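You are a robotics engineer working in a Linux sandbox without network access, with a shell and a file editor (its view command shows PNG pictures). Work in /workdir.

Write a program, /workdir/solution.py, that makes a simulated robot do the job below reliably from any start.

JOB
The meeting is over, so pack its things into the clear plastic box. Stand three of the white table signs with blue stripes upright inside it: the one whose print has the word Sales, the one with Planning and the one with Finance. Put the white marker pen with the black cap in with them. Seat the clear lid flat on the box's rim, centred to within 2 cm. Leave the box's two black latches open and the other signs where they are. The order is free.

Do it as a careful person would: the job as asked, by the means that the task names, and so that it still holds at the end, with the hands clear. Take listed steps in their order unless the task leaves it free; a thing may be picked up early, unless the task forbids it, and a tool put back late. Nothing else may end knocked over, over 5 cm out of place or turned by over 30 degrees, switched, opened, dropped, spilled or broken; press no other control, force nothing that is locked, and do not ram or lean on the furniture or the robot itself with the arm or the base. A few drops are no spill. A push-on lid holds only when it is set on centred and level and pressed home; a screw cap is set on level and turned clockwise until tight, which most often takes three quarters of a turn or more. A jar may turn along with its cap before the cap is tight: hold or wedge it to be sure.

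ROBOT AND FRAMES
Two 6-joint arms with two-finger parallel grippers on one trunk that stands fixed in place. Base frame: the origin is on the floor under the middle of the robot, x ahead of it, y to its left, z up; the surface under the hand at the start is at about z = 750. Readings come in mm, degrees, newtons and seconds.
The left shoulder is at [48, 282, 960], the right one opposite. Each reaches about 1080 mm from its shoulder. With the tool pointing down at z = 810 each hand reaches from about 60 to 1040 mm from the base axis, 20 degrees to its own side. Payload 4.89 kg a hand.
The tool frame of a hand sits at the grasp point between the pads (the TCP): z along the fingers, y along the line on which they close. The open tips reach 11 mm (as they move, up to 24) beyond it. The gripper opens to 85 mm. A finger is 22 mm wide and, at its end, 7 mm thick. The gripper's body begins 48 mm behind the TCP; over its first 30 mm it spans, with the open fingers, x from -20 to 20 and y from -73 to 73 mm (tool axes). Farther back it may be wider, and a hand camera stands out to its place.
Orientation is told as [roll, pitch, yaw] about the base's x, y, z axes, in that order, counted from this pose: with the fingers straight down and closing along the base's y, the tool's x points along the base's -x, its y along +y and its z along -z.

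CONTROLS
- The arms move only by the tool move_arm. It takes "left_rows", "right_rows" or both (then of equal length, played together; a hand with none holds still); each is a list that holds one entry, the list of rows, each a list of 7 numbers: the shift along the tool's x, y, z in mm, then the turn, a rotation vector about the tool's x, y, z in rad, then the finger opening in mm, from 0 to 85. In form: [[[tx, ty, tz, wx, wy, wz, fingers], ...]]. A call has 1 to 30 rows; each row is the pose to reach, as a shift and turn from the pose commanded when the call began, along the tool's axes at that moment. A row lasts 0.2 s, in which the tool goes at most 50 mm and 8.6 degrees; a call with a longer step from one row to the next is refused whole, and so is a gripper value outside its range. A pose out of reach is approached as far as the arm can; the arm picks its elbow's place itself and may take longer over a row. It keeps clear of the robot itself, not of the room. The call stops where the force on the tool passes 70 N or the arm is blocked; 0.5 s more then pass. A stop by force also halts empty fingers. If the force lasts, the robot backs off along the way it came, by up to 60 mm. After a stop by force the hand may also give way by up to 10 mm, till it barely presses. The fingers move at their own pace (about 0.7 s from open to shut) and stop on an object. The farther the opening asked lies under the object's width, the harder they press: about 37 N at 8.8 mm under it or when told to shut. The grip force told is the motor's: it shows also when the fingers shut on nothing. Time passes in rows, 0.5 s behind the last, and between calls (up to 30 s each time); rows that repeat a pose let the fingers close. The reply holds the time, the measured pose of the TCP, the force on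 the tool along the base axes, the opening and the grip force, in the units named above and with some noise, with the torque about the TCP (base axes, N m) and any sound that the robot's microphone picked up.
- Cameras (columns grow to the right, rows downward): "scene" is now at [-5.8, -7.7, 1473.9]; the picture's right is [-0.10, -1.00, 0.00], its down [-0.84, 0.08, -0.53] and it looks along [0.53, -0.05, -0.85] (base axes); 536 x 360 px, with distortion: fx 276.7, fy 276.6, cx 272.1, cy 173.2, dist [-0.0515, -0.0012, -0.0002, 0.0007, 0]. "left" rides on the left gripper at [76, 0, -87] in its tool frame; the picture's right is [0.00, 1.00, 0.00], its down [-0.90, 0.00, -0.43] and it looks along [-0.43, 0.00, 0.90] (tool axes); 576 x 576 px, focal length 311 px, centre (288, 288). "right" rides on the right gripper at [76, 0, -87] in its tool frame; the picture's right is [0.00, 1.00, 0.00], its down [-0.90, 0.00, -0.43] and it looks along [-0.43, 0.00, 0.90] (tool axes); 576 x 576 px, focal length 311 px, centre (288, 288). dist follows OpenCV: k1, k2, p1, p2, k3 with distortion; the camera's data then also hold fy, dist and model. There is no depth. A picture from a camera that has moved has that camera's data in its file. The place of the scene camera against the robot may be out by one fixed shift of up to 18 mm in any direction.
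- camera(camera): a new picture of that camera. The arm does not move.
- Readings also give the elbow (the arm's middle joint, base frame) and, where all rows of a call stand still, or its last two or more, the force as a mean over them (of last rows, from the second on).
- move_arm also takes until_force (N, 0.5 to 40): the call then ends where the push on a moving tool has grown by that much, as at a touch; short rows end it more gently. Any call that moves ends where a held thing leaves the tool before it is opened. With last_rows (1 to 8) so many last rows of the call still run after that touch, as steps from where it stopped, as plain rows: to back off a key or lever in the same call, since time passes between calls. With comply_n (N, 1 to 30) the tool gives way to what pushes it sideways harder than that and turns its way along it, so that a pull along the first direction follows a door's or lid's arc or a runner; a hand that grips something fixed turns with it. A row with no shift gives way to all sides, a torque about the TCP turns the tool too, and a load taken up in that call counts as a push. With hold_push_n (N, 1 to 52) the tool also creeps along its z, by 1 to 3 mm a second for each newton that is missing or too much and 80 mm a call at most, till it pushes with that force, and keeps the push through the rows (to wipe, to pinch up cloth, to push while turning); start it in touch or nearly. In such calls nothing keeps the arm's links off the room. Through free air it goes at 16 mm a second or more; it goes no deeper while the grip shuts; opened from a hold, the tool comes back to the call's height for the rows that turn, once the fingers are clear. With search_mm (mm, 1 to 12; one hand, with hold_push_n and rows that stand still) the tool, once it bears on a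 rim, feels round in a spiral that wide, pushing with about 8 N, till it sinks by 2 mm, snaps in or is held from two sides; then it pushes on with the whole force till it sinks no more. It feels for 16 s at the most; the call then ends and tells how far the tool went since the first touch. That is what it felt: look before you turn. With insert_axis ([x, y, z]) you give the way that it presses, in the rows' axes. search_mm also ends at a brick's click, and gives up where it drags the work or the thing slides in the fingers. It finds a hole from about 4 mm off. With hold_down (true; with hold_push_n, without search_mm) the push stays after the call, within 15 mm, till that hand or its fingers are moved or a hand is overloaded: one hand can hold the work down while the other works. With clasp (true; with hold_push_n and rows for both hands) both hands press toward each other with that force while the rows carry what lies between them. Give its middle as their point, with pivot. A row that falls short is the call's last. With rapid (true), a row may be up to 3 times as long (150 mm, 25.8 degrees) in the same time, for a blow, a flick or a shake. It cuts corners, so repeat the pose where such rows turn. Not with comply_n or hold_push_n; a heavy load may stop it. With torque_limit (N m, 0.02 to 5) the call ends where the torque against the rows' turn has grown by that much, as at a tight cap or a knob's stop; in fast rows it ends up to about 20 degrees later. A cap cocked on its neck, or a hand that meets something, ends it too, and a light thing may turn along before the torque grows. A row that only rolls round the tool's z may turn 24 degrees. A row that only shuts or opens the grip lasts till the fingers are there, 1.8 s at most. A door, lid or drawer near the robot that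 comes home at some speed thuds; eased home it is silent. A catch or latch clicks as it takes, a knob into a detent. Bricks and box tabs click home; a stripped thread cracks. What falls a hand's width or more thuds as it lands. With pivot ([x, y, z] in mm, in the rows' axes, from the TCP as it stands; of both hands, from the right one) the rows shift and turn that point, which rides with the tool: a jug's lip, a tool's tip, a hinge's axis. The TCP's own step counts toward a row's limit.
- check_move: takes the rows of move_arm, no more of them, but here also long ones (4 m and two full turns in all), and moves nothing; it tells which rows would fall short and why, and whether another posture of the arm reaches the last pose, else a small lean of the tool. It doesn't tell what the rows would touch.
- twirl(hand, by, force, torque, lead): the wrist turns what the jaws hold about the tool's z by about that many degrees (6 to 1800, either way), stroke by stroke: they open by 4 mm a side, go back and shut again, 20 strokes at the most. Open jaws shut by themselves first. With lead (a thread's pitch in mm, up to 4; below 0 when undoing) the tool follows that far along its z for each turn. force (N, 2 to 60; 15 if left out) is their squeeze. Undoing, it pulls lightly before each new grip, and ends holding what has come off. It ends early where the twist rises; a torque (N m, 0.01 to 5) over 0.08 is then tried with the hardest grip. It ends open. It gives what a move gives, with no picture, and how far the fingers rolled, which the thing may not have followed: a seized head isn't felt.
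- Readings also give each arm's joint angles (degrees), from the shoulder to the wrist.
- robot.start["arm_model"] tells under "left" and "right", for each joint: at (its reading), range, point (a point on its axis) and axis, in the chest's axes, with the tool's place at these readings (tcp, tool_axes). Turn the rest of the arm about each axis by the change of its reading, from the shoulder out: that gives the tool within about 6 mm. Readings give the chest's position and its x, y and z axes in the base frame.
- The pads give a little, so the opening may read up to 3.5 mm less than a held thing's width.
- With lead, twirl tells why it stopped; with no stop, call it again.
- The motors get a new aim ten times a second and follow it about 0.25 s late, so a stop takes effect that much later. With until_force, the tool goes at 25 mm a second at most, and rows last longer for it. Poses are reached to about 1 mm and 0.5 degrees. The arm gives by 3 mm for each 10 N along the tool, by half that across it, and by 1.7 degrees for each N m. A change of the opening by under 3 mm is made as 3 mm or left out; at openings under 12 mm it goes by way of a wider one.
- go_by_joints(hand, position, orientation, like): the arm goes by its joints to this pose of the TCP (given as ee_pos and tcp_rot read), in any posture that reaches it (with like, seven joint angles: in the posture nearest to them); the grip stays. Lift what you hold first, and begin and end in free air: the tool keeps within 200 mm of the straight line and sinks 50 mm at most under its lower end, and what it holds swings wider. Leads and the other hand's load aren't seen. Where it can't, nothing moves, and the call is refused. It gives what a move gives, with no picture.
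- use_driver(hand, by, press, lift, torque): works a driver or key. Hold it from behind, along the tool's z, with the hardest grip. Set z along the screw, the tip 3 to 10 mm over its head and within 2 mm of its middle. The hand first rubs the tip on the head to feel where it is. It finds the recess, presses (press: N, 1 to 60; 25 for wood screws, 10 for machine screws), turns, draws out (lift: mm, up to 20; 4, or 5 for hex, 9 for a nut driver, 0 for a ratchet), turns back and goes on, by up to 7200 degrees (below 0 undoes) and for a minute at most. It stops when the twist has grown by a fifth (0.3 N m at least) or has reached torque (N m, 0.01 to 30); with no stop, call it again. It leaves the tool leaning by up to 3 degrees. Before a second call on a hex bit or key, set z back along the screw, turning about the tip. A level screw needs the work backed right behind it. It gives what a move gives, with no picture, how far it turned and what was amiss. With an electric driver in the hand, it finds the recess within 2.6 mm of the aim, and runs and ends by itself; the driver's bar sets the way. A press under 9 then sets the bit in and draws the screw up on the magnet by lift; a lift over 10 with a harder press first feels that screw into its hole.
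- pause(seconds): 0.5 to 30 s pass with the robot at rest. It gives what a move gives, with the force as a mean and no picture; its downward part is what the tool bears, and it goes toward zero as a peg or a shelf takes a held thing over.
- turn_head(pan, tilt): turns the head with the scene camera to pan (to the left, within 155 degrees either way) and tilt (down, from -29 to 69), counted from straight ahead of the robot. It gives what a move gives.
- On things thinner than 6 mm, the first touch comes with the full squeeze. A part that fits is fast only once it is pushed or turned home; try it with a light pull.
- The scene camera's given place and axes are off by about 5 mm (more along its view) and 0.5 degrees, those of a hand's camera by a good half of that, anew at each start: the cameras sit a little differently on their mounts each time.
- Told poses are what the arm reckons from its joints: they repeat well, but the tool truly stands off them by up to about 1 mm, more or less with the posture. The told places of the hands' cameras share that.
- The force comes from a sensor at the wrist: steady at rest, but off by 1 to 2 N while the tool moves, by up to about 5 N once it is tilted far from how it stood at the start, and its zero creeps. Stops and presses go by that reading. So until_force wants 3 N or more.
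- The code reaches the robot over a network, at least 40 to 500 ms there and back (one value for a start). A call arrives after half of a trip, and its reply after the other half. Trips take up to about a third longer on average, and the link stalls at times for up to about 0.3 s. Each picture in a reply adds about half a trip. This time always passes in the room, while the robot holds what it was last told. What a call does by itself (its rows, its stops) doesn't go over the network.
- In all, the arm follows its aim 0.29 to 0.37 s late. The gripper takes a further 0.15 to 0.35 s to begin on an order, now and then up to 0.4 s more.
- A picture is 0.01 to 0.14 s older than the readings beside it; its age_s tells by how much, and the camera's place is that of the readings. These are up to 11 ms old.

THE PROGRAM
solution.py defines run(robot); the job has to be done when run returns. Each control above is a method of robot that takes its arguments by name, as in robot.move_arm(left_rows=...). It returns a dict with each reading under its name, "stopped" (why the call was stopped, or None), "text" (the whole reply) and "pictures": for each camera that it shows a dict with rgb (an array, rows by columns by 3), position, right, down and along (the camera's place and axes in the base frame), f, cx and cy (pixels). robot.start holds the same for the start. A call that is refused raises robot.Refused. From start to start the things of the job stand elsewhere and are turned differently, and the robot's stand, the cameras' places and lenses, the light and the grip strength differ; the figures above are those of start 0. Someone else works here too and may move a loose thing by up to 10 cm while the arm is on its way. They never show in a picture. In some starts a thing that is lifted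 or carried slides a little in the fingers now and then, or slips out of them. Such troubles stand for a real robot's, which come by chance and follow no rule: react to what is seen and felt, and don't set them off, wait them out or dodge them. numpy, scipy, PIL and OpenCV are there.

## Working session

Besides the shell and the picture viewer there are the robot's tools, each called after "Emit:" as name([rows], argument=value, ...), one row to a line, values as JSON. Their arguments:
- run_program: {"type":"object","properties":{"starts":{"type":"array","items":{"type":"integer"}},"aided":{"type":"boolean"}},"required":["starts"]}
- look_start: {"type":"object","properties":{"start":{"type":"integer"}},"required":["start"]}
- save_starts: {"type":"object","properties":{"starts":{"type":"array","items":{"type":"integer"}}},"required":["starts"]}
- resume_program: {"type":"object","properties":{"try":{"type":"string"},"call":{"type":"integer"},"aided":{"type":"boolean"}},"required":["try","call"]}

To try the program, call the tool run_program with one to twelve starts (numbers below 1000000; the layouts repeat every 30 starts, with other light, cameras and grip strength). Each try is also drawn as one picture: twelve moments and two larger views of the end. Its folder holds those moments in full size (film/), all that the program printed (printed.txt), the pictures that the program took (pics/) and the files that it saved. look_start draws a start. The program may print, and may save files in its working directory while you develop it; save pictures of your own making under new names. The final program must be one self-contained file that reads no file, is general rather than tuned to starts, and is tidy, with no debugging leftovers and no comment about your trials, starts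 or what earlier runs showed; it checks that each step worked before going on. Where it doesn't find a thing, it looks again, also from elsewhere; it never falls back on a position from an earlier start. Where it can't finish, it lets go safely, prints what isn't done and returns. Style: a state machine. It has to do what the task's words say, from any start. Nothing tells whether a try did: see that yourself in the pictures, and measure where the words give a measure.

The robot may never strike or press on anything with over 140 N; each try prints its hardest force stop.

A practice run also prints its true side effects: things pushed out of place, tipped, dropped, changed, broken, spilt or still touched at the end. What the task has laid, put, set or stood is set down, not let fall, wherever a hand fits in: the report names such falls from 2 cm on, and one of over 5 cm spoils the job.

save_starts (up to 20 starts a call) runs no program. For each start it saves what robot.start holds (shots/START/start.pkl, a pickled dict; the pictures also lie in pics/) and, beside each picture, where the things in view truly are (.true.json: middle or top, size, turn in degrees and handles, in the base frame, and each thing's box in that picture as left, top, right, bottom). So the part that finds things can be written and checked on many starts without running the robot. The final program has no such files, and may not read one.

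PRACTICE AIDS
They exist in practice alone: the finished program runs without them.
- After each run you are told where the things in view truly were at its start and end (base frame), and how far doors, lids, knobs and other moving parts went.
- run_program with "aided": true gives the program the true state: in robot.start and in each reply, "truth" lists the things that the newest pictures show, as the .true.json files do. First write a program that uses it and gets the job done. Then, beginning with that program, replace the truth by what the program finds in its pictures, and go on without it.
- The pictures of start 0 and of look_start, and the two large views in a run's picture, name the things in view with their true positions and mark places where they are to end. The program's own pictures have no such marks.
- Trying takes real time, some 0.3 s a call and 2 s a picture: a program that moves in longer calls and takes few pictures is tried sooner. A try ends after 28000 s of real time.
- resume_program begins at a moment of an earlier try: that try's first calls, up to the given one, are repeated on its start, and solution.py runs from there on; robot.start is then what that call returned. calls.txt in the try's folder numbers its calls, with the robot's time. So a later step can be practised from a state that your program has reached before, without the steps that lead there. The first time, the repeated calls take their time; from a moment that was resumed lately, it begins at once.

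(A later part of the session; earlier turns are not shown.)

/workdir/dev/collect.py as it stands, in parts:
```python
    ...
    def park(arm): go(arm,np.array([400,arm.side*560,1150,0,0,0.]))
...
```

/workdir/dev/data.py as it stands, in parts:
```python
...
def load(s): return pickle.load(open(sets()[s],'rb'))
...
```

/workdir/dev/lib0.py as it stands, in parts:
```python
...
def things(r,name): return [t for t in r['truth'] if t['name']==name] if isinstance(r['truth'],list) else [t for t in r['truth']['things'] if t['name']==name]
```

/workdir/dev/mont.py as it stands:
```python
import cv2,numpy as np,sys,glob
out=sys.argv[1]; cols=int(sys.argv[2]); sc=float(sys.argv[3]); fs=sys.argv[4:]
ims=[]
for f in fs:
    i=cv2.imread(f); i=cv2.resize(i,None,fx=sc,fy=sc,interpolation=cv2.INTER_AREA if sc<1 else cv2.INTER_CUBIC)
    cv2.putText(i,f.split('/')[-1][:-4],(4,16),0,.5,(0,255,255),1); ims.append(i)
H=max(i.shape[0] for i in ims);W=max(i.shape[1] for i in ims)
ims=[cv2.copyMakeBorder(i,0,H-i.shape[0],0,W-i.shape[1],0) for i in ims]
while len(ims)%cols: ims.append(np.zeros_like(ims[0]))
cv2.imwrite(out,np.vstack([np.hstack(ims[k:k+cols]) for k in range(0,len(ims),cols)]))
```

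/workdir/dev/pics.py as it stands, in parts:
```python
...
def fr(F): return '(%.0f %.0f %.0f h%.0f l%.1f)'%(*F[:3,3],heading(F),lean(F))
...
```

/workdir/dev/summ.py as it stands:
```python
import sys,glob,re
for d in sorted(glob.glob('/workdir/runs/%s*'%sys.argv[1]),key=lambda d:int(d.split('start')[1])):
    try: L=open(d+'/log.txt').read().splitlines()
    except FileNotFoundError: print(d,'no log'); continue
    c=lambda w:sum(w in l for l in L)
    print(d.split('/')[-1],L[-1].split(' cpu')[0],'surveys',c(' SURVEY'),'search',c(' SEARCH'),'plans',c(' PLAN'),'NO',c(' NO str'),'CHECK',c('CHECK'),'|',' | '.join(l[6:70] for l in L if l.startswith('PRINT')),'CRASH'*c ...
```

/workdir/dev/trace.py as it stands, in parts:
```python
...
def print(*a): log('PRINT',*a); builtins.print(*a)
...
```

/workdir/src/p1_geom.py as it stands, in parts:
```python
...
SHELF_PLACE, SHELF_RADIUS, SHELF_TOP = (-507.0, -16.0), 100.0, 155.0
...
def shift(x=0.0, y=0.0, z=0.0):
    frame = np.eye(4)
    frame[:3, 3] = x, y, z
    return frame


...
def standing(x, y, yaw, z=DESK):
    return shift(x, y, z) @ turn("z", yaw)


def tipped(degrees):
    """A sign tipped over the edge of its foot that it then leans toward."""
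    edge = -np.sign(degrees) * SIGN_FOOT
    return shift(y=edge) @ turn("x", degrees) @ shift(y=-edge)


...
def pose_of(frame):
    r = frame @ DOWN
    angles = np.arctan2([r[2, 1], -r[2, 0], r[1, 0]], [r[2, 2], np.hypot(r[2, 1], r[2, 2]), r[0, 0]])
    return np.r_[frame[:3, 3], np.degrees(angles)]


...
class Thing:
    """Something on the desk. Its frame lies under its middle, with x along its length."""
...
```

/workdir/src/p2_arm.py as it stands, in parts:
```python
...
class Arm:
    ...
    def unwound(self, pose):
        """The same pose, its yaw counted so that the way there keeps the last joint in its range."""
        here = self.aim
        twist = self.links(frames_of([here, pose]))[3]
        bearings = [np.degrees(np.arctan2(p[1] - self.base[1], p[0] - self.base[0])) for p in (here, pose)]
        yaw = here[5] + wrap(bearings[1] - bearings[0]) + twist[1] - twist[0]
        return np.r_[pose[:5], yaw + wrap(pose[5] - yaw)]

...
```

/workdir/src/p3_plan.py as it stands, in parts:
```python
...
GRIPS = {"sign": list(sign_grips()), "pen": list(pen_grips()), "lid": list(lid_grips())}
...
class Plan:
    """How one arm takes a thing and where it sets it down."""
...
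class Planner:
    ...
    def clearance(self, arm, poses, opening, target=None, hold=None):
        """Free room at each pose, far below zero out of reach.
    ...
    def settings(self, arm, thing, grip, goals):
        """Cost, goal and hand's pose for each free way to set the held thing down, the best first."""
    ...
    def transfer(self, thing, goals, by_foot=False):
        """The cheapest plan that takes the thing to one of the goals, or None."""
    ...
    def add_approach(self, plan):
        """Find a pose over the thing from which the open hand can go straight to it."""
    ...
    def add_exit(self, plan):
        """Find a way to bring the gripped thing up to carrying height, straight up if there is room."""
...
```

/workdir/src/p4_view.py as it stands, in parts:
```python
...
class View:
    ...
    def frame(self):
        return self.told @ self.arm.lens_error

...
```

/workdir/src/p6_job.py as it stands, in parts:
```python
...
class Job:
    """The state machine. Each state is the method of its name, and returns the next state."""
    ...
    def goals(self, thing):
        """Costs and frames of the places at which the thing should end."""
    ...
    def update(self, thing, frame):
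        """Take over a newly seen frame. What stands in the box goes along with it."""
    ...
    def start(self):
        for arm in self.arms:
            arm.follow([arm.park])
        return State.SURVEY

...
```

Emit:
run_program(starts=[1,2,3,4,5,6,7,8], aided=true)

```text
start 1: the program ran to its end; ended at 411 s after 201 calls; force stops 0; side effects: none; picture: runs/019_start1/film.png
truly, at the start (base frame, mm): table sign middle [799.0, -302.0, 804.0], turned -78.0 degrees; storage box top [607.0, 217.0, 754.0], turned 78.0 degrees; table sign middle [446.0, -672.0, 804.0], turned 142.0 degrees; table sign middle [303.0, 143.0, 804.0], turned 118.0 degrees; marker pen middle [508.0, 480.0, 759.0], turned -90.0 degrees; clear box lid middle [522.0, -382.0, 758.0], turned 8.0 degrees; rim of the clear storage box top [607.0, 217.0, 881.0], turned 78.0 degrees; clear storage box middle [607.0, 217.0, 822.0], turned 78.0 degrees; left latch of the clear box middle [565.0, 13.0, 860.0], turned to 158.0 degrees (shut 0.0, open 158.0); right latch of the clear box middle [649.0, 421.0, 860.0], turned to 158.0 degrees (shut 0.0, open 158.0); power bank middle [846.0, -441.0, 917.0], turned -133.0 degrees; earbud case lid middle [795.0, -512.0, 937.0], turned to -0.0 degrees (shut 0.0, open 100.0); black marker pen cap middle [561.0, 480.0, 760.0], turned -90.0 degrees; earbud case middle [795.0, -512.0, 916.0], turned -70.0 degrees
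truly, at the end (base frame, mm): table sign middle [613.0, 252.0, 808.0], turned 78.0 degrees; storage box top [606.0, 216.0, 754.0], turned 78.0 degrees; table sign middle [675.0, 240.0, 808.0], turned -102.0 degrees; table sign middle [550.0, 262.0, 808.0], turned 78.0 degrees; marker pen middle [594.0, 109.0, 764.0], turned -102.0 degrees; clear box lid middle [608.0, 216.0, 889.0], turned 78.0 degrees; rim of the clear storage box top [606.0, 216.0, 881.0], turned 78.0 degrees; right latch of the clear box middle [648.0, 420.0, 860.0], turned to 158.0 degrees (shut 0.0, open 158.0)
truly, parts that move: left latch of the clear box turns from 0 (shut) to 158 (open) degrees: 158 at the start, 158 to 158 on the way, 158 at the end; right latch of the clear box turns from 0 (shut) to 158 (open) degrees: 158 at the start, 158 to 158 on the way, 158 at the end; earbud case lid turns from 0 (shut) to 100 (open) degrees: -0 at the start, -0 to -0 on the way, -0 at the end; canister flap turns from 0 (shut) to 130 (open) degrees: -0 at the start, -0 to -0 on the way, -0 at the end; right cable flap turns from 0 (shut) to 100 (open) degrees: -0 at the start, -0 to -0 on the way, -0 at the end; right pedestal top drawer slides from 0 (shut) to 360 (open) mm: 0 at the start, 0 to 0 on the way, 0 at the end
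All is packed and the lid is seated.

start 2: the program ran to its end; ended at 477 s after 243 calls; force stops 0; side effects: none; picture: runs/019_start2/film.png
truly, at the start (base frame, mm): table sign middle [793.0, -499.0, 804.0], turned -102.0 degrees; storage box top [609.0, 238.0, 754.0], turned -89.0 degrees; table sign middle [537.0, -593.0, 804.0], turned 141.0 degrees; table sign middle [356.0, 124.0, 804.0], turned -99.0 degrees; marker pen middle [558.0, 480.0, 759.0], turned -90.0 degrees; clear box lid middle [514.0, -241.0, 758.0], turned 8.0 degrees; rim of the clear storage box top [609.0, 238.0, 881.0], turned -89.0 degrees; right latch of the clear box middle [614.0, 30.0, 860.0], turned to 158.0 degrees (shut 0.0, open 158.0); clear storage box middle [609.0, 238.0, 822.0], turned -89.0 degrees; left latch of the clear box middle [604.0, 446.0, 860.0], turned to 158.0 degrees (shut 0.0, open 158.0)
truly, at the end (base frame, mm): table sign middle [547.0, 274.0, 808.0], turned -89.0 degrees; storage box top [612.0, 239.0, 754.0], turned -89.0 degrees; table sign middle [673.0, 272.0, 808.0], turned 91.0 degrees; table sign middle [612.0, 274.0, 808.0], turned -89.0 degrees; marker pen middle [599.0, 133.0, 764.0], turned -89.0 degrees; clear box lid middle [613.0, 241.0, 889.0], turned 91.0 degrees; rim of the clear storage box top [612.0, 239.0, 881.0], turned -89.0 degrees; left latch of the clear box middle [607.0, 447.0, 860.0], turned to 158.0 degrees (shut 0.0, open 158.0)
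truly, parts that move: right latch of the clear box turns from 0 (shut) to 158 (open) degrees: 158 at the start, 158 to 158 on the way, 158 at the end; left latch of the clear box turns from 0 (shut) to 158 (open) degrees: 158 at the start, 158 to 158 on the way, 158 at the end; earbud case lid turns from 0 (shut) to 100 (open) degrees: -0 at the start, -0 to -0 on the way, -0 at the end; canister flap turns from 0 (shut) to 130 (open) degrees: -0 at the start, -0 to -0 on the way, -0 at the end; drawer key turns from 0 (shut) to 90 (open) degrees: 90 at the start, 90 to 90 on the way, 90 at the end; right cable flap turns from 0 (shut) to 100 (open) degrees: -0 at the start, -0 to -0 on the way, -0 at the end; power bank button slides from 0 (shut) to 1 (open) mm: -0 at the start, -0 to -0 on the way, -0 at the end; right pedestal top drawer slides from 0 (shut) to 360 (open) mm: 0 at the start, 0 to 0 on the way, 0 at the end
Setback: the Planning slipped out of the fingers
Setback: the right arm did not reach its pose
All is packed and the lid is seated.

start 3: the program ran to its end; ended at 437 s after 180 calls; force stops 0; side effects: sign tipped; picture: runs/019_start3/film.png
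truly, at the start (base frame, mm): table sign middle [734.0, -251.0, 804.0], turned -78.0 degrees; storage box top [594.0, 249.0, 754.0], turned -87.0 degrees; table sign middle [441.0, -571.0, 804.0], turned -26.0 degrees; table sign middle [307.0, 420.0, 804.0], turned -94.0 degrees; marker pen middle [458.0, 530.0, 759.0], turned -90.0 degrees; clear box lid middle [413.0, -182.0, 758.0], turned 8.0 degrees; rim of the clear storage box top [594.0, 249.0, 881.0], turned -87.0 degrees; clear storage box middle [594.0, 249.0, 822.0], turned -87.0 degrees; left latch of the clear box middle [583.0, 457.0, 860.0], turned to 158.0 degrees (shut 0.0, open 158.0); right latch of the clear box middle [605.0, 41.0, 860.0], turned to 158.0 degrees (shut 0.0, open 158.0); black marker pen cap middle [511.0, 530.0, 760.0], turned -90.0 degrees
truly, at the end (base frame, mm): table sign middle [592.0, 280.0, 808.0], turned 93.0 degrees; table sign middle [531.0, 277.0, 808.0], turned -87.0 degrees; table sign middle [416.0, 416.0, 764.0], turned -93.0 degrees; marker pen middle [590.0, 138.0, 764.0], turned -87.0 degrees; clear box lid middle [413.0, -182.0, 758.0], turned 8.0 degrees; rim of the clear storage box top [594.0, 249.0, 881.0], turned -87.0 degrees; left latch of the clear box middle [583.0, 457.0, 860.0], turned to 158.0 degrees (shut 0.0, open 158.0); earbud case lid middle [745.0, -462.0, 937.0], turned to -0.0 degrees (shut 0.0, open 100.0); earbud case middle [745.0, -462.0, 916.0], turned -70.0 degrees; table sign middle [600.0, 700.0, 804.0], turned -76.0 degrees
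truly, parts that move: left latch of the clear box turns from 0 (shut) to 158 (open) degrees: 158 at the start, 158 to 158 on the way, 158 at the end; right latch of the clear box turns from 0 (shut) to 158 (open) degrees: 158 at the start, 158 to 158 on the way, 158 at the end; earbud case lid turns from 0 (shut) to 100 (open) degrees: -0 at the start, -0 to -0 on the way, -0 at the end; canister flap turns from 0 (shut) to 130 (open) degrees: -0 at the start, -0 to -0 on the way, -0 at the end; right cable flap turns from 0 (shut) to 100 (open) degrees: -0 at the start, -0 to -0 on the way, -0 at the end; right pedestal top drawer slides from 0 (shut) to 360 (open) mm: 0 at the start, 0 to 0 on the way, 0 at the end
Setback: the Finance slipped out of the fingers
Not done: the Finance sign is not standing in the box; the lid is not seated on the box.

start 4: the program ran to its end; ended at 450 s after 218 calls; force stops 0; side effects: none; picture: runs/019_start4/film.png
truly, at the start (base frame, mm): table sign middle [689.0, -299.0, 804.0], turned -97.0 degrees; storage box top [537.0, 161.0, 754.0], turned 109.0 degrees; table sign middle [482.0, -612.0, 804.0], turned -136.0 degrees; table sign middle [261.0, 202.0, 804.0], turned 77.0 degrees; marker pen middle [458.0, 430.0, 759.0], turned -90.0 degrees; clear box lid middle [402.0, -275.0, 758.0], turned 8.0 degrees; rim of the clear storage box top [537.0, 161.0, 881.0], turned 109.0 degrees; left latch of the clear box middle [604.0, -36.0, 860.0], turned to 158.0 degrees (shut 0.0, open 158.0); right latch of the clear box middle [470.0, 358.0, 860.0], turned to 158.0 degrees (shut 0.0, open 158.0); clear storage box middle [537.0, 161.0, 822.0], turned 109.0 degrees
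truly, at the end (base frame, mm): table sign middle [528.0, 196.0, 808.0], turned -72.0 degrees; storage box top [535.0, 162.0, 754.0], turned 108.0 degrees; table sign middle [465.0, 173.0, 808.0], turned -72.0 degrees; table sign middle [583.0, 217.0, 808.0], turned 109.0 degrees; marker pen middle [562.0, 55.0, 764.0], turned -72.0 degrees; clear box lid middle [537.0, 163.0, 889.0], turned 108.0 degrees; rim of the clear storage box top [535.0, 162.0, 881.0], turned 108.0 degrees; right latch of the clear box middle [469.0, 360.0, 860.0], turned to 158.0 degrees (shut 0.0, open 158.0); earbud case lid middle [746.0, -561.0, 937.0], turned to -0.0 degrees (shut 0.0, open 100.0); table sign middle [600.0, 600.0, 804.0], turned -76.0 degrees; earbud case middle [746.0, -561.0, 916.0], turned -70.0 degrees
truly, parts that move: left latch of the clear box turns from 0 (shut) to 158 (open) degrees: 158 at the start, 158 to 158 on the way, 158 at the end; right latch of the clear box turns from 0 (shut) to 158 (open) degrees: 158 at the start, 158 to 158 on the way, 158 at the end; earbud case lid turns from 0 (shut) to 100 (open) degrees: -0 at the start, -0 to -0 on the way, -0 at the end; canister flap turns from 0 (shut) to 130 (open) degrees: -0 at the start, -0 to -0 on the way, -0 at the end; right cable flap turns from 0 (shut) to 100 (open) degrees: -0 at the start, -0 to -0 on the way, -0 at the end; right pedestal top drawer slides from 0 (shut) to 360 (open) mm: 0 at the start, 0 to 0 on the way, 0 at the end
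All is packed and the lid is seated.

start 5: the program ran to its end; ended at 440 s after 198 calls; force stops 0; side effects: none; picture: runs/019_start5/film.png
truly, at the start (base frame, mm): table sign middle [689.0, -400.0, 804.0], turned -88.0 degrees; storage box top [519.0, 171.0, 754.0], turned -89.0 degrees; table sign middle [522.0, -560.0, 804.0], turned 161.0 degrees; table sign middle [260.0, 169.0, 804.0], turned -71.0 degrees; marker pen middle [458.0, 480.0, 759.0], turned -90.0 degrees; clear box lid middle [415.0, -245.0, 758.0], turned 8.0 degrees; rim of the clear storage box top [519.0, 171.0, 881.0], turned -89.0 degrees; clear storage box middle [519.0, 171.0, 822.0], turned -89.0 degrees; right latch of the clear box middle [521.0, -37.0, 860.0], turned to 158.0 degrees (shut 0.0, open 158.0); left latch of the clear box middle [517.0, 379.0, 860.0], turned to 158.0 degrees (shut 0.0, open 158.0)
truly, at the end (base frame, mm): table sign middle [518.0, 206.0, 808.0], turned -89.0 degrees; storage box top [519.0, 171.0, 754.0], turned -90.0 degrees; table sign middle [582.0, 204.0, 808.0], turned 90.0 degrees; table sign middle [455.0, 208.0, 808.0], turned -89.0 degrees; marker pen middle [531.0, 61.0, 764.0], turned -90.0 degrees; clear box lid middle [521.0, 171.0, 889.0], turned -90.0 degrees; rim of the clear storage box top [519.0, 171.0, 881.0], turned -90.0 degrees; left latch of the clear box middle [517.0, 379.0, 860.0], turned to 158.0 degrees (shut 0.0, open 158.0); earbud case lid middle [745.0, -512.0, 937.0], turned to -0.0 degrees (shut 0.0, open 100.0); earbud case middle [745.0, -512.0, 916.0], turned -70.0 degrees; table sign middle [600.0, 650.0, 804.0], turned -76.0 degrees
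truly, parts that move: right latch of the clear box turns from 0 (shut) to 158 (open) degrees: 158 at the start, 158 to 158 on the way, 158 at the end; left latch of the clear box turns from 0 (shut) to 158 (open) degrees: 158 at the start, 158 to 158 on the way, 158 at the end; earbud case lid turns from 0 (shut) to 100 (open) degrees: -0 at the start, -0 to -0 on the way, -0 at the end; canister flap turns from 0 (shut) to 130 (open) degrees: -0 at the start, -0 to -0 on the way, -0 at the end; right cable flap turns from 0 (shut) to 100 (open) degrees: -0 at the start, -0 to -0 on the way, -0 at the end; right pedestal top drawer slides from 0 (shut) to 360 (open) mm: 0 at the start, 0 to 0 on the way, 0 at the end
All is packed and the lid is seated.

start 6: the program ran to its end; ended at 407 s after 220 calls; force stops 0; side effects: none; picture: runs/019_start6/film.png
truly, at the start (base frame, mm): table sign middle [776.0, -338.0, 804.0], turned -108.0 degrees; storage box top [628.0, 130.0, 754.0], turned -96.0 degrees; table sign middle [330.0, -632.0, 804.0], turned 142.0 degrees; table sign middle [335.0, 204.0, 804.0], turned 170.0 degrees; marker pen middle [508.0, 430.0, 759.0], turned -90.0 degrees; clear box lid middle [480.0, -310.0, 758.0], turned 8.0 degrees; rim of the clear storage box top [628.0, 130.0, 881.0], turned -96.0 degrees; right latch of the clear box middle [606.0, -77.0, 860.0], turned to 158.0 degrees (shut 0.0, open 158.0); clear storage box middle [628.0, 130.0, 822.0], turned -96.0 degrees; power bank middle [846.0, -491.0, 917.0], turned -133.0 degrees; earbud case lid middle [795.0, -562.0, 937.0], turned to -0.0 degrees (shut 0.0, open 100.0); left latch of the clear box middle [651.0, 337.0, 860.0], turned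 to 158.0 degrees (shut 0.0, open 158.0)
truly, at the end (base frame, mm): table sign middle [776.0, -338.0, 804.0], turned -108.0 degrees; table sign middle [572.0, 172.0, 808.0], turned 83.0 degrees; table sign middle [633.0, 166.0, 808.0], turned 84.0 degrees; marker pen middle [625.0, 19.0, 764.0], turned -96.0 degrees; clear box lid middle [480.0, -310.0, 758.0], turned 8.0 degrees; rim of the clear storage box top [628.0, 130.0, 881.0], turned -96.0 degrees; table sign middle [650.0, 600.0, 804.0], turned -76.0 degrees; left latch of the clear box middle [651.0, 337.0, 860.0], turned to 158.0 degrees (shut 0.0, open 158.0); earbud case lid middle [795.0, -562.0, 937.0], turned to -0.0 degrees (shut 0.0, open 100.0)
truly, parts that move: right latch of the clear box turns from 0 (shut) to 158 (open) degrees: 158 at the start, 158 to 158 on the way, 158 at the end; earbud case lid turns from 0 (shut) to 100 (open) degrees: -0 at the start, -0 to -0 on the way, -0 at the end; left latch of the clear box turns from 0 (shut) to 158 (open) degrees: 158 at the start, 158 to 158 on the way, 158 at the end; canister flap turns from 0 (shut) to 130 (open) degrees: -0 at the start, -0 to -0 on the way, -0 at the end; right cable flap turns from 0 (shut) to 100 (open) degrees: -0 at the start, -0 to -0 on the way, -0 at the end; drawer key turns from 0 (shut) to 90 (open) degrees: 90 at the start, 90 to 90 on the way, 90 at the end; right pedestal top drawer slides from 0 (shut) to 360 (open) mm: 0 at the start, 0 to 0 on the way, 0 at the end
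Not done: the Sales sign is not standing in the box; the lid is not seated on the box.

start 7: the program ran to its end; ended at 503 s after 220 calls; force stops 0; side effects: none; picture: runs/019_start7/film.png
truly, at the start (base frame, mm): table sign middle [818.0, -140.0, 804.0], turned 96.0 degrees; storage box top [619.0, 121.0, 754.0], turned -89.0 degrees; table sign middle [605.0, -711.0, 804.0], turned 67.0 degrees; table sign middle [401.0, 1.0, 804.0], turned -107.0 degrees; marker pen middle [558.0, 430.0, 759.0], turned -90.0 degrees; clear box lid middle [480.0, -295.0, 758.0], turned 8.0 degrees; rim of the clear storage box top [619.0, 121.0, 881.0], turned -89.0 degrees; right latch of the clear box middle [621.0, -87.0, 860.0], turned to 158.0 degrees (shut 0.0, open 158.0); clear storage box middle [619.0, 121.0, 822.0], turned -89.0 degrees; left latch of the clear box middle [617.0, 329.0, 860.0], turned to 158.0 degrees (shut 0.0, open 158.0)
truly, at the end (base frame, mm): table sign middle [620.0, 159.0, 808.0], turned 91.0 degrees; storage box top [618.0, 121.0, 754.0], turned -90.0 degrees; table sign middle [553.0, 158.0, 808.0], turned 90.0 degrees; table sign middle [680.0, 156.0, 808.0], turned 90.0 degrees; marker pen middle [626.0, 11.0, 764.0], turned -89.0 degrees; clear box lid middle [620.0, 122.0, 889.0], turned 90.0 degrees; rim of the clear storage box top [618.0, 121.0, 881.0], turned -90.0 degrees; left latch of the clear box middle [616.0, 329.0, 860.0], turned to 158.0 degrees (shut 0.0, open 158.0)
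truly, parts that move: right latch of the clear box turns from 0 (shut) to 158 (open) degrees: 158 at the start, 158 to 158 on the way, 158 at the end; left latch of the clear box turns from 0 (shut) to 158 (open) degrees: 158 at the start, 158 to 158 on the way, 158 at the end; earbud case lid turns from 0 (shut) to 100 (open) degrees: -0 at the start, -0 to -0 on the way, -0 at the end; right cable flap turns from 0 (shut) to 100 (open) degrees: -0 at the start, -0 to -0 on the way, -0 at the end; right pedestal top drawer slides from 0 (shut) to 360 (open) mm: 0 at the start, 0 to 0 on the way, 0 at the end; drawer key turns from 0 (shut) to 90 (open) degrees: 90 at the start, 90 to 90 on the way, 90 at the end
All is packed and the lid is seated.

start 8: the program ran to its end; ended at 495 s after 228 calls; force stops 0; side effects: none; picture: runs/019_start8/film.png
truly, at the start (base frame, mm): table sign middle [834.0, -198.0, 804.0], turned 102.0 degrees; storage box top [647.0, 196.0, 754.0], turned 113.0 degrees; table sign middle [559.0, -557.0, 804.0], turned 153.0 degrees; table sign middle [361.0, 42.0, 804.0], turned -102.0 degrees; marker pen middle [558.0, 480.0, 759.0], turned -90.0 degrees; clear box lid middle [530.0, -260.0, 758.0], turned 8.0 degrees; rim of the clear storage box top [647.0, 196.0, 881.0], turned 113.0 degrees; right latch of the clear box middle [565.0, 387.0, 860.0], turned to 158.0 degrees (shut 0.0, open 158.0); clear storage box middle [647.0, 196.0, 822.0], turned 113.0 degrees; left latch of the clear box middle [729.0, 4.0, 860.0], turned to 158.0 degrees (shut 0.0, open 158.0); black marker pen cap middle [611.0, 480.0, 760.0], turned -90.0 degrees
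truly, at the end (base frame, mm): table sign middle [631.0, 230.0, 808.0], turned -67.0 degrees; storage box top [649.0, 195.0, 754.0], turned 113.0 degrees; table sign middle [699.0, 241.0, 808.0], turned 113.0 degrees; table sign middle [574.0, 204.0, 808.0], turned -67.0 degrees; marker pen middle [701.0, 101.0, 764.0], turned -67.0 degrees; clear box lid middle [650.0, 196.0, 889.0], turned 113.0 degrees; rim of the clear storage box top [649.0, 195.0, 881.0], turned 113.0 degrees; right latch of the clear box middle [567.0, 387.0, 860.0], turned to 158.0 degrees (shut 0.0, open 158.0)
truly, parts that move: right latch of the clear box turns from 0 (shut) to 158 (open) degrees: 158 at the start, 158 to 158 on the way, 158 at the end; left latch of the clear box turns from 0 (shut) to 158 (open) degrees: 158 at the start, 158 to 158 on the way, 158 at the end; earbud case lid turns from 0 (shut) to 100 (open) degrees: -0 at the start, -0 to -0 on the way, -0 at the end; canister flap turns from 0 (shut) to 130 (open) degrees: -0 at the start, -0 to -0 on the way, -0 at the end; right cable flap turns from 0 (shut) to 100 (open) degrees: -0 at the start, -0 to -0 on the way, -0 at the end; right pedestal top drawer slides from 0 (shut) to 360 (open) mm: 0 at the start, 0 to 0 on the way, 0 at the end; drawer key turns from 0 (shut) to 90 (open) degrees: 90 at the start, 90 to 90 on the way, 90 at the end
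Setback: the Planning slipped out of the fingers
All is packed and the lid is seated.
```

```bash
cd /workdir; python dev/summ.py 019
```

```text
019_start1 #199-201 t411 surveys 1 search 0 plans 5 NO 0 CHECK 0 | All is packed and the lid is seated. 
019_start2 #241-243 t477 surveys 1 search 1 plans 8 NO 5 CHECK 0 | Setback: the Planning slipped out of the fingers | Setback: the right arm did not reach its pose | All is packed and the lid is seated. 
019_start3 #178-180 t436 surveys 1 search 1 plans 7 NO 0 CHECK 0 | Setback: the Finance slipped out of the fingers | Not done: the Finance sign is not standing in the box; the lid i 
019_start4 #216-218 t449 surveys 2 search 0 plans 5 NO 0 CHECK 0 | All is packed and the lid is seated. 
019_start5 #196-198 t440 surveys 1 search 0 plans 6 NO 3 CHECK 0 | All is packed and the lid is seated. 
019_start6 #218-220 t407 surveys 1 search 0 plans 15 NO 2 CHECK 0 | Not done: the Sales sign is not standing in the box; the lid is  
019_start7 #218-220 t503 surveys 1 search 0 plans 7 NO 7 CHECK 0 | All is packed and the lid is seated. 
019_start8 #225-228 t495 surveys 1 search 1 plans 7 NO 0 CHECK 0 | Setback: the Planning slipped out of the fingers | All is packed and the lid is seated. 
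```

```bash
cd /workdir; grep -n "Setback" -B4 -A22 runs/019_start3/log.txt | cut -c1-200; echo ======; tail -n 42 runs/019_start6/log.txt | cut -c1-200
```

```text
44-    sight #114 Finance ok str 0.40 share 0.87 moved 1.7 leg 0.34 [0.69 0.7  0.89] 
45-#110-116 t285 cpu0.7 APPROACH  ->TAKE
46-      #118 move_arm [308.5, 420.5, 1022.8] w 0.0 F [-0.8, -0.5, -1.7] stopped in row 12 (left hand): the held thing left the tool; the comma {'heard': 'thud'}
47-#116-118 t291 TAKE Finance -> setback
48:PRINT Setback: the Finance slipped out of the fingers
49-#118-120 t295 cpu0.0 RECOVER  
50-#120-129 t309 cpu3.8 SEARCH Finance (366 418 774 h87 l103.0) sure=0 lost=0 done=0 err [2.1, -0.6, -1.7] yaw+0.2 truetilt 103 
51-    sight #132 box ok str 0.83 share 0.97 moved 0.8  
52-#129-132 t316 cpu0.7 INSPECT box (595 249 750 h93 l0.0) sure=1 lost=0 done=0 err [0.6, -0.4, -2.0] yaw-0.1 truetilt 0 
53-    sight #135 Sales ok str 0.71 share 1.00 moved 0.3 leg 0.69 [0.96 0.71 0.65] 
54-#132-135 t322 cpu0.7 INSPECT Sales (593 279 754 h92 l0.0) sure=1 lost=0 done=1 err [0.7, -0.6, -0.5] yaw-0.7 truetilt 0 
55-    sight #138 Finance ok str 0.60 share 1.00 moved 1.4 leg 0.74 [0.69 0.64 0.96] 
56-#135-138 t327 cpu1.0 INSPECT Finance (365 419 774 h87 l103.0) sure=1 lost=0 done=0 err [0.9, 0.1, -1.7] yaw+0.2 truetilt 103 
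57-    sight #143 Planning ok str 0.75 share 1.00 moved 0.4 leg 0.66 [0.7  0.95 0.69] 
58-#138-143 t336 cpu1.0 INSPECT Planning (443 -571 750 h154 l0.0) sure=1 lost=0 done=0 err [1.9, 0.3, -0.5] yaw+0.4 truetilt 0 
59-#143-143 t336 cpu0.7 PLAN Planning ('right', [443.0, -571.0, 842.0, 0.0, -0.0, -206.0], '', 'box', '(529 280 754 h93 l0.0)', 2) ->APPROACH
60-    sight #147 Planning ok str 0.60 share 0.87 moved 0.6 leg 0.34 [0.72 0.88 0.68] 
61-#143-149 t358 cpu0.5 APPROACH  ->TAKE
62-#149-151 t363 cpu0.0 TAKE  ->CARRY
63-    sight #157 box ok str 0.77 share 0.67 moved 2.2  
64-#151-157 t381 cpu0.4 CARRY  ->SET_DOWN
65-      #159 move_arm [529.2, 280.1, 856.1] w 4.0 F [0.6, 0.0, 0.9] stopped in row 15 (right hand): the force on the tool changed by as mu 
66-#157-161 t399 cpu0.0 SET_DOWN  
67-    sight #166 box ok str 0.81 share 1.00 moved 1.2  
68-#161-166 t410 cpu0.8 INSPECT box (595 249 750 h93 l0.0) sure=1 lost=0 done=0 err [0.8, -0.0, -2.0] yaw-0.3 truetilt 0 
69-    sight #169 Planning ok str 0.67 share 1.00 moved 4.6 leg 0.57 [0.72 0.94 0.66] 
70-#166-169 t414 cpu1.1 INSPECT Planning (531 277 754 h93 l0.0) sure=1 lost=0 done=1 err [0.4, 0.0, -0.5] yaw-0.5 truetilt 0 
======
    sight #173 Sales ok str 0.72 share 1.00 moved 39.2 leg 0.68 [0.93 0.72 0.65] (776 -339 750 h73 l0.0)
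#170-173 t343 cpu0.9 INSPECT Sales (776 -339 750 h73 l0.0) sure=1 lost=0 done=0 err [-0.3, -0.9, -0.5] yaw+0.6 truetilt 0 
#173-173 t343 cpu0.2 PLAN Sales ('right', [765.0, -367.0, 852.0, -10.0, -0.0, 73.0], '', 'box', '(696 157 754 h84 l0.0)', 4) ->APPROACH
    sight #176 Sales ok str 0.38 share 0.90 moved 40.1 leg 0.46 [0.7  0.68 0.64] (764 -377 750 h72 l0.0)
#173-176 t347 cpu0.6 APPROACH  
    sight #179 Sales ok str 0.72 share 1.00 moved 40.4 leg 0.68 [0.94 0.7  0.65] (776 -339 750 h73 l0.0)
#176-179 t351 cpu1.0 INSPECT Sales (776 -339 750 h73 l0.0) sure=1 lost=0 done=0 err [-0.1, -0.6, -0.5] yaw+0.5 truetilt 0 
#179-179 t351 cpu0.2 PLAN Sales ('right', [765.0, -367.0, 852.0, -10.0, -0.0, 73.0], '', 'box', '(696 157 754 h84 l0.0)', 4) ->APPROACH
    sight #182 Sales ok str 0.47 share 0.78 moved 17.2 leg 0.44 [0.7  0.68 0.63] (771 -355 750 h72 l0.0)
#179-182 t355 cpu0.5 APPROACH  
    sight #185 Sales ok str 0.72 share 1.00 moved 17.1 leg 0.69 [0.94 0.71 0.63] (776 -339 750 h73 l0.0)
#182-185 t359 cpu0.8 INSPECT Sales (776 -339 750 h73 l0.0) sure=1 lost=0 done=0 err [-0.1, -0.7, -0.5] yaw+0.6 truetilt 0 
#185-185 t359 cpu0.2 PLAN Sales ('right', [765.0, -367.0, 852.0, -10.0, -0.0, 73.0], '', 'box', '(696 157 754 h84 l0.0)', 4) ->APPROACH
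    sight #188 Sales ok str 0.36 share 0.90 moved 40.5 leg 0.46 [0.69 0.68 0.64] (764 -377 750 h72 l0.0)
#185-188 t362 cpu0.7 APPROACH  
    sight #191 Sales ok str 0.71 share 1.00 moved 40.4 leg 0.67 [0.93 0.71 0.66] (776 -339 750 h72 l0.0)
#188-191 t367 cpu0.9 INSPECT Sales (776 -339 750 h72 l0.0) sure=1 lost=0 done=0 err [-0.2, -0.7, -0.5] yaw+0.4 truetilt 0 
#191-191 t367 cpu0.2 PLAN Sales ('right', [765.0, -367.0, 852.0, -10.0, -0.0, 72.0], '', 'box', '(696 157 754 h84 l0.0)', 4) ->APPROACH
    sight #194 Sales ok str 0.37 share 0.90 moved 39.9 leg 0.45 [0.71 0.68 0.64] (764 -377 750 h72 l0.0)
#191-194 t370 cpu0.8 APPROACH  
    sight #197 Sales ok str 0.71 share 1.00 moved 40.6 leg 0.68 [0.94 0.72 0.64] (776 -338 750 h72 l0.0)
#194-197 t375 cpu1.1 INSPECT Sales (776 -338 750 h72 l0.0) sure=1 lost=0 done=0 err [-0.0, -0.1, -0.5] yaw+0.5 truetilt 0 
#197-197 t375 cpu0.2 PLAN Sales ('right', [765.0, -366.0, 852.0, -10.0, -0.0, 72.0], '', 'box', '(696 157 754 h84 l0.0)', 4) ->APPROACH
    sight #200 Sales ok str 0.37 share 0.90 moved 40.3 leg 0.46 [0.72 0.67 0.63] (764 -377 750 h73 l0.0)
#197-200 t379 cpu0.7 APPROACH  
    sight #203 Sales ok str 0.72 share 1.00 moved 40.4 leg 0.68 [0.94 0.71 0.66] (776 -338 750 h72 l0.0)
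#200-203 t383 cpu1.0 INSPECT Sales (776 -338 750 h72 l0.0) sure=1 lost=0 done=0 err [0.1, -0.0, -0.5] yaw+0.5 truetilt 0 
#203-203 t383 cpu0.2 PLAN Sales ('right', [765.0, -366.0, 852.0, -10.0, -0.0, 72.0], '', 'box', '(696 157 754 h84 l0.0)', 4) ->APPROACH
    sight #206 Sales ok str 0.38 share 0.90 moved 41.0 leg 0.46 [0.7  0.67 0.64] (764 -377 750 h72 l0.0)
#203-206 t387 cpu0.7 APPROACH  
    sight #209 Sales ok str 0.72 share 1.00 moved 40.7 leg 0.68 [0.92 0.71 0.63] (776 -338 750 h72 l0.0)
#206-209 t391 cpu0.7 INSPECT Sales (776 -338 750 h72 l0.0) sure=1 lost=0 done=0 err [0.1, -0.3, -0.5] yaw+0.5 truetilt 0 
#209-209 t391 cpu0.3 PLAN Sales ('right', [765.0, -366.0, 852.0, -10.0, -0.0, 72.0], '', 'box', '(696 157 754 h84 l0.0)', 4) ->APPROACH
    sight #212 Sales ok str 0.38 share 0.90 moved 40.3 leg 0.46 [0.7  0.67 0.64] (764 -377 750 h72 l0.0)
#209-212 t395 cpu0.7 APPROACH  
    sight #215 Sales ok str 0.72 share 1.00 moved 40.4 leg 0.68 [0.94 0.7  0.64] (776 -338 750 h73 l0.0)
#212-215 t399 cpu0.8 INSPECT Sales (776 -338 750 h73 l0.0) sure=1 lost=0 done=0 err [-0.4, -0.1, -0.5] yaw+0.6 truetilt 0 
#215-215 t399 cpu0.2 PLAN Sales ('right', [765.0, -366.0, 852.0, -10.0, -0.0, 73.0], '', 'box', '(696 157 754 h84 l0.0)', 4) ->APPROACH
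    sight #218 Sales ok str 0.38 share 0.90 moved 40.7 leg 0.46 [0.71 0.68 0.64] (764 -377 750 h72 l0.0)
#215-218 t403 cpu0.5 APPROACH  
PRINT Not done: the Sales sign is not standing in the box; the lid is not seated on the box.
#218-220 t407 cpu0.0 FINISH  ->DONE
```

```bash
cd /workdir; tail -n 12 runs/019_start3/log.txt | cut -c1-200; ls runs/019_start6/pics/*.png | tail -4; python dev/mont.py /tmp/m.png 2 1 $(ls runs/019_start6/pics/*.png | tail -2)
```

```text
#166-169 t414 cpu1.1 INSPECT Planning (531 277 754 h93 l0.0) sure=1 lost=0 done=1 err [0.4, 0.0, -0.5] yaw-0.5 truetilt 0 
    sight #172 Finance ok str 0.59 share 1.00 moved 0.4 leg 0.74 [0.7  0.64 0.92] 
#169-172 t420 cpu1.2 INSPECT Finance (365 418 774 h87 l103.0) sure=1 lost=0 done=0 err [1.1, -0.2, -1.7] yaw+0.2 truetilt 103 
#172-172 t420 cpu1.4 PLAN Finance None 
    sight #175 Finance ok str 0.60 share 1.00 moved 0.1 leg 0.74 [0.69 0.65 0.93] 
#172-175 t425 cpu1.2 INSPECT Finance (365 418 774 h87 l103.0) sure=1 lost=0 done=0 err [1.1, -0.3, -1.7] yaw+0.2 truetilt 103 
#175-175 t425 cpu1.6 PLAN Finance None 
    sight #178 Finance ok str 0.59 share 1.00 moved 0.2 leg 0.74 [0.7  0.62 0.94] 
#175-178 t430 cpu1.0 INSPECT Finance (365 418 774 h87 l103.0) sure=1 lost=0 done=0 err [1.1, -0.5, -1.7] yaw+0.2 truetilt 103 
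#178-178 t430 cpu1.4 PLAN Finance None 
PRINT Not done: the Finance sign is not standing in the box; the lid is not seated on the box.
#178-180 t436 cpu0.0 FINISH  ->DONE
runs/019_start6/pics/243_right.png
runs/019_start6/pics/246_right.png
runs/019_start6/pics/249_right.png
runs/019_start6/pics/252_right.png
```

View /tmp/m.png

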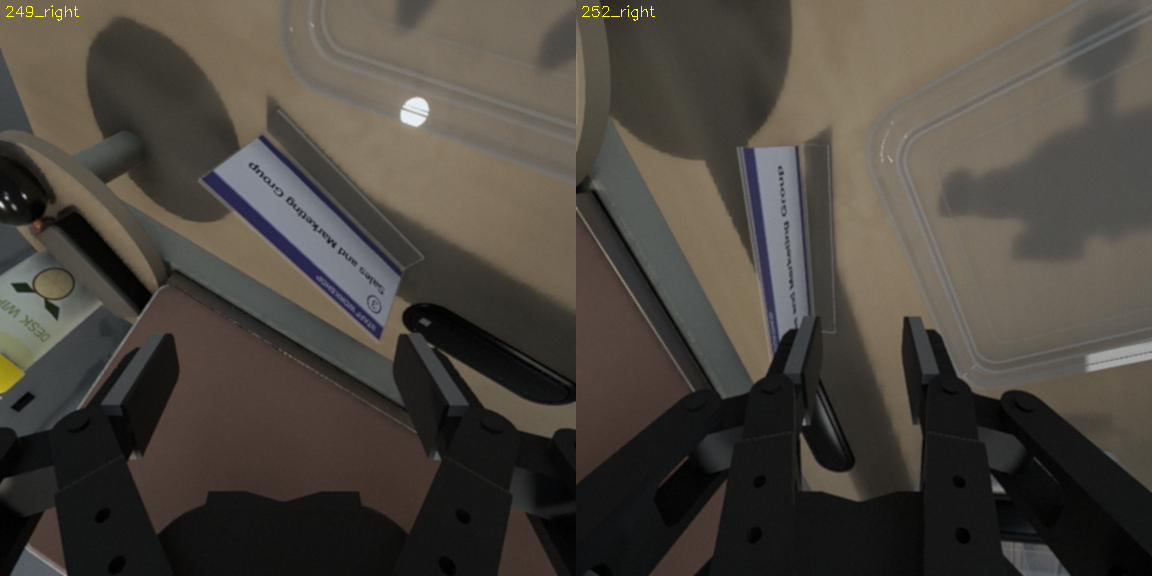

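```bash
cd /workdir; cat > dev/fake.py <<'E'
from pics import *
import time
class FR:
    class Refused(Exception): pass
    def __init__(s,n): s.start=pickle.load(open(f'/workdir/shots/{n%30}/start.pkl','rb'))
def truths(n):
    out=[]
    for f in glob.glob(f'/workdir/shots/{n%30}/**/*.true.json',recursive=True):
        d=json.load(open(f)); d=d if isinstance(d,list) else d.get('things',d)
        for t in d:
            if not any(o['name']==t['name'] and np.linalg.norm(np.array(o['centre'])-t['centre'])<20 for o in out if 'centre' in o and 'centre' in t): out.append(t)
    return out
def world(n):
    j=Job(FR(n)); T=truths(n)
    by=lambda name:[t for t in T if t['name']==name]
    b=by('clear storage box')[0]; j.update(j.box,standing(*b['centre'][:2],b['yaw']))
    l=by('clear box lid')[0]; j.update(j.lid,standing(*l['centre'][:2],l['yaw']))
    p=by('marker pen')[0]; dx,dy=p['centre'][0]-558,p['centre'][1]-530
    j.update(j.pen,standing(567+dx,530+dy,0)); j.update(j.screen,standing(889+dx,72+dy,90))
    j.things.append(Thing('shelf',j.screen.frame@shift(*SHELF_PLACE)))
    S=sorted(by('table sign'),key=lambda t:-t['centre'][0])
    S=[s for s in S if s['centre'][1]<550]
    fin=max(S,key=lambda t:t['centre'][1]+(-1000 if t is S[0] else 0))
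    for s in S: j.things.append(Thing('sign',standing(*s['centre'][:2],s['yaw']),'Sales' if s is S[0] else 'Finance' if s is fin else 'Planning'))
    j.things.append(Thing('sign',standing(700+dx,700+dy,-76),'other sign'))
    for a in j.arms: a.aim=a.park.copy()
    j.by={t.name:t for t in j.things}
    return j
E
cat > /tmp/t2.py <<'E'
from fake import *
j=world(3); s=j.by['Finance']
s.frame=standing(0,0,87)@tipped(103); s.frame[:2,3]=365,418; print(fr(s.frame),s.middle)
j.into_box=False; goals=j.goals(s); print(len(goals))
grips=[g for g in GRIPS['sign'] if g.by_foot]
frames=s.frame@np.array([g.reach for g in grips]); poses=np.array([pose_of(f) for f in frames])
for arm in j.arms:
    room=j.planner.clearance(arm,poses,24,s)
    for k in np.flatnonzero((frames[:,2,2]<-0.3)&(room>-50))[:14]:
        pl=Plan(arm,s,grips[k],arm.unwound(poses[k]))
        st=j.planner.settings(arm,s,grips[k],goals)
        print(arm.name,poses[k].round(),'room %.1f'%room[k],'settings',len(st),j.planner.add_approach(pl),j.planner.add_exit(pl))
print(j.planner.transfer(s,goals,True))
E
./py /tmp/t2.py
```

```text
(365 418 774 h87 l103.0) [417.06 415.27 762.32]
90
left [375. 417. 808.  13.  -0.  87.] room -2.1 settings 0 False True
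left [375. 411. 810.  13. -15.  84.] room -2.0 settings 0 False True
left [376. 424. 810.  13.  15.  90.] room 2.9 settings 0 False True
left [375. 417. 808. -13.  -0. -93.] room -2.1 settings 0 False True
left [376. 424. 810. -13. -15. -90.] room 2.9 settings 0 False True
left [375. 411. 810. -13.  15. -96.] room -2.0 settings 0 False True
left [373. 388. 808.  13.  -0.  87.] room -1.3 settings 0 False True
left [373. 381. 810.  13. -15.  84.] room -0.1 settings 0 False True
left [374. 394. 810.  13.  15.  90.] room -2.5 settings 0 False True
left [373. 388. 808. -13.  -0. -93.] room -1.3 settings 0 False True
left [374. 394. 810. -13. -15. -90.] room -2.5 settings 0 False True
left [373. 381. 810. -13.  15. -96.] room -0.1 settings 0 False True
left [376. 447. 808.  13.  -0.  87.] room 6.9 settings 0 False True
left [377. 441. 810.  13. -15.  84.] room -0.8 settings 0 False True
right [375. 411. 810.  13. -15.  84.] room -2.0 settings 0 False True
right [375. 411. 810. -13.  15. -96.] room -2.0 settings 0 False True
right [373. 388. 808.  13.  -0.  87.] room -1.3 settings 0 False True
right [373. 381. 810.  13. -15.  84.] room -0.1 settings 0 False True
right [373. 388. 808. -13.  -0. -93.] room -1.3 settings 0 False True
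right [373. 381. 810. -13.  15. -96.] room -0.1 settings 0 False True
right [377. 441. 810.  13. -15.  84.] room -0.8 settings 0 False True
right [377. 441. 810. -13.  15. -96.] room -0.8 settings 0 False False
right [372. 358. 808.  13.  -0.  87.] room 1.9 settings 0 False True
right [372. 351. 810.  13. -15.  84.] room 1.4 settings 0 False True
right [372. 358. 808. -13.  -0. -93.] room 1.9 settings 0 False True
right [372. 351. 810. -13.  15. -96.] room 1.4 settings 0 False True
right [378. 471. 810.  13. -15.  84.] room 11.3 settings 0 False True
right [378. 471. 810. -13.  15. -96.] room 11.3 settings 0 False False
None
```

```bash
cd /workdir; cat dev/e7.py | cut -c1-220; ls runs | tr '\n' ' ' | cut -c1-900
```

```text
def tipped(base,theta):
    return base@shift(0,SIGN_FOOT,0)@turn('x',-theta)@shift(0,-SIGN_FOOT,0)
def run(robot):
    spy=Spy(robot); link=Link(spy); L,R=[Arm(link,'left'),Arm(link,'right')]
    s=T_of(spy.cur['sign1'])
    def show(tag): link.call('pause',seconds=1); link.call('camera',camera='right'); link.call('camera',camera='scene'); t=spy.cur['sign1']; print(tag,t['centre'],t['yaw'],t['tilt'],R.force,R.width)
    hand=shift(0,0,SIGN_TOP-5)@DOWN
    if abs(heading(s))>90: s=s@turn('z',180)
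    R.preshape(30); g=pose_of(s@hand); R.follow([moved(g,z=100),g]); R.grip(0)
    base=standing(470,-690,-90)
    R.follow([moved(g,z=20),moved(pose_of(base@hand),z=20),moved(pose_of(base@hand),z=1)])
    R.play(np.array([moved(pose_of(tipped(base,a)@hand),z=1) for a in range(0,43,3)]))
    R.grip(30); R.follow([backed(R.aim,60)]); show('tipped')
    R.follow([np.array([470,-690,1000,0,0,-90.])]); show('look')
    R.follow([np.array([560,-690,950,0,0,0.])]); show('look')
    c=spy.cur['sign1']['centre']
    base=standing(c[0]-57.7-25,c[1],-90)
    for flip,theta,overlap in ((0,26,14),):
        # tool z along +y of the sign, closing along z
        hand=shift(0,-SIGN_FOOT+overlap-24.3,2)@turn('x',-90)@turn('z',flip)
        g=moved(pose_of(tipped(base,103)@hand),z=1); print('g',g)
        R.preshape(24); g=R.unwound(g); R.follow([backed(g,80)]); R.feel(g); show('at foot'); R.grip(0); show('gripped')
        ps=np.array([R.unwound(moved(pose_of(tipped(base,a)@hand),z=3)) for a in np.linspace(103,theta,27)])
        print(R.links(frames_of(ps))[1], R.links(frames_of(ps))[0][-1,:7].round())
        for part in (ps[:14],ps[14:22],ps[22:]):
            print(R.play(part,until_force=6)); show('turning')
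        print(R.feel(moved(R.aim,z=-5),3,1)); show('down')
        R.grip(12); show('opened')
        R.follow([backed(R.aim,25)],4); show('backed')
        R.follow([moved(backed(R.aim,25),z=100)]); show('away')
002_start1 004_start0 005_start0 006_start0 007_start0 008_start0 009_start0 009_start1 009_start3 009_start4 010_start0 010_start1 010_start3 010_start4 010_start5 010_start6 011_start10 011_start11 011_start12 011_start13 011_start14 011_start15 011_start16 011_start17 011_start18 011_start7 011_start8 011_start9 012_start13 012_start17 012_start9 013_start13 014_start13 015_start0 016_start1 016_start10 016_start11 016_start12 016_start2 016_start3 016_start4 016_start5 016_start6 016_start7 016_start8 016_start9 017_start0 018_start0 019_start1 019_start2 019_start3 019_start4 019_start5 019_start6 019_start7 019_start8 
```

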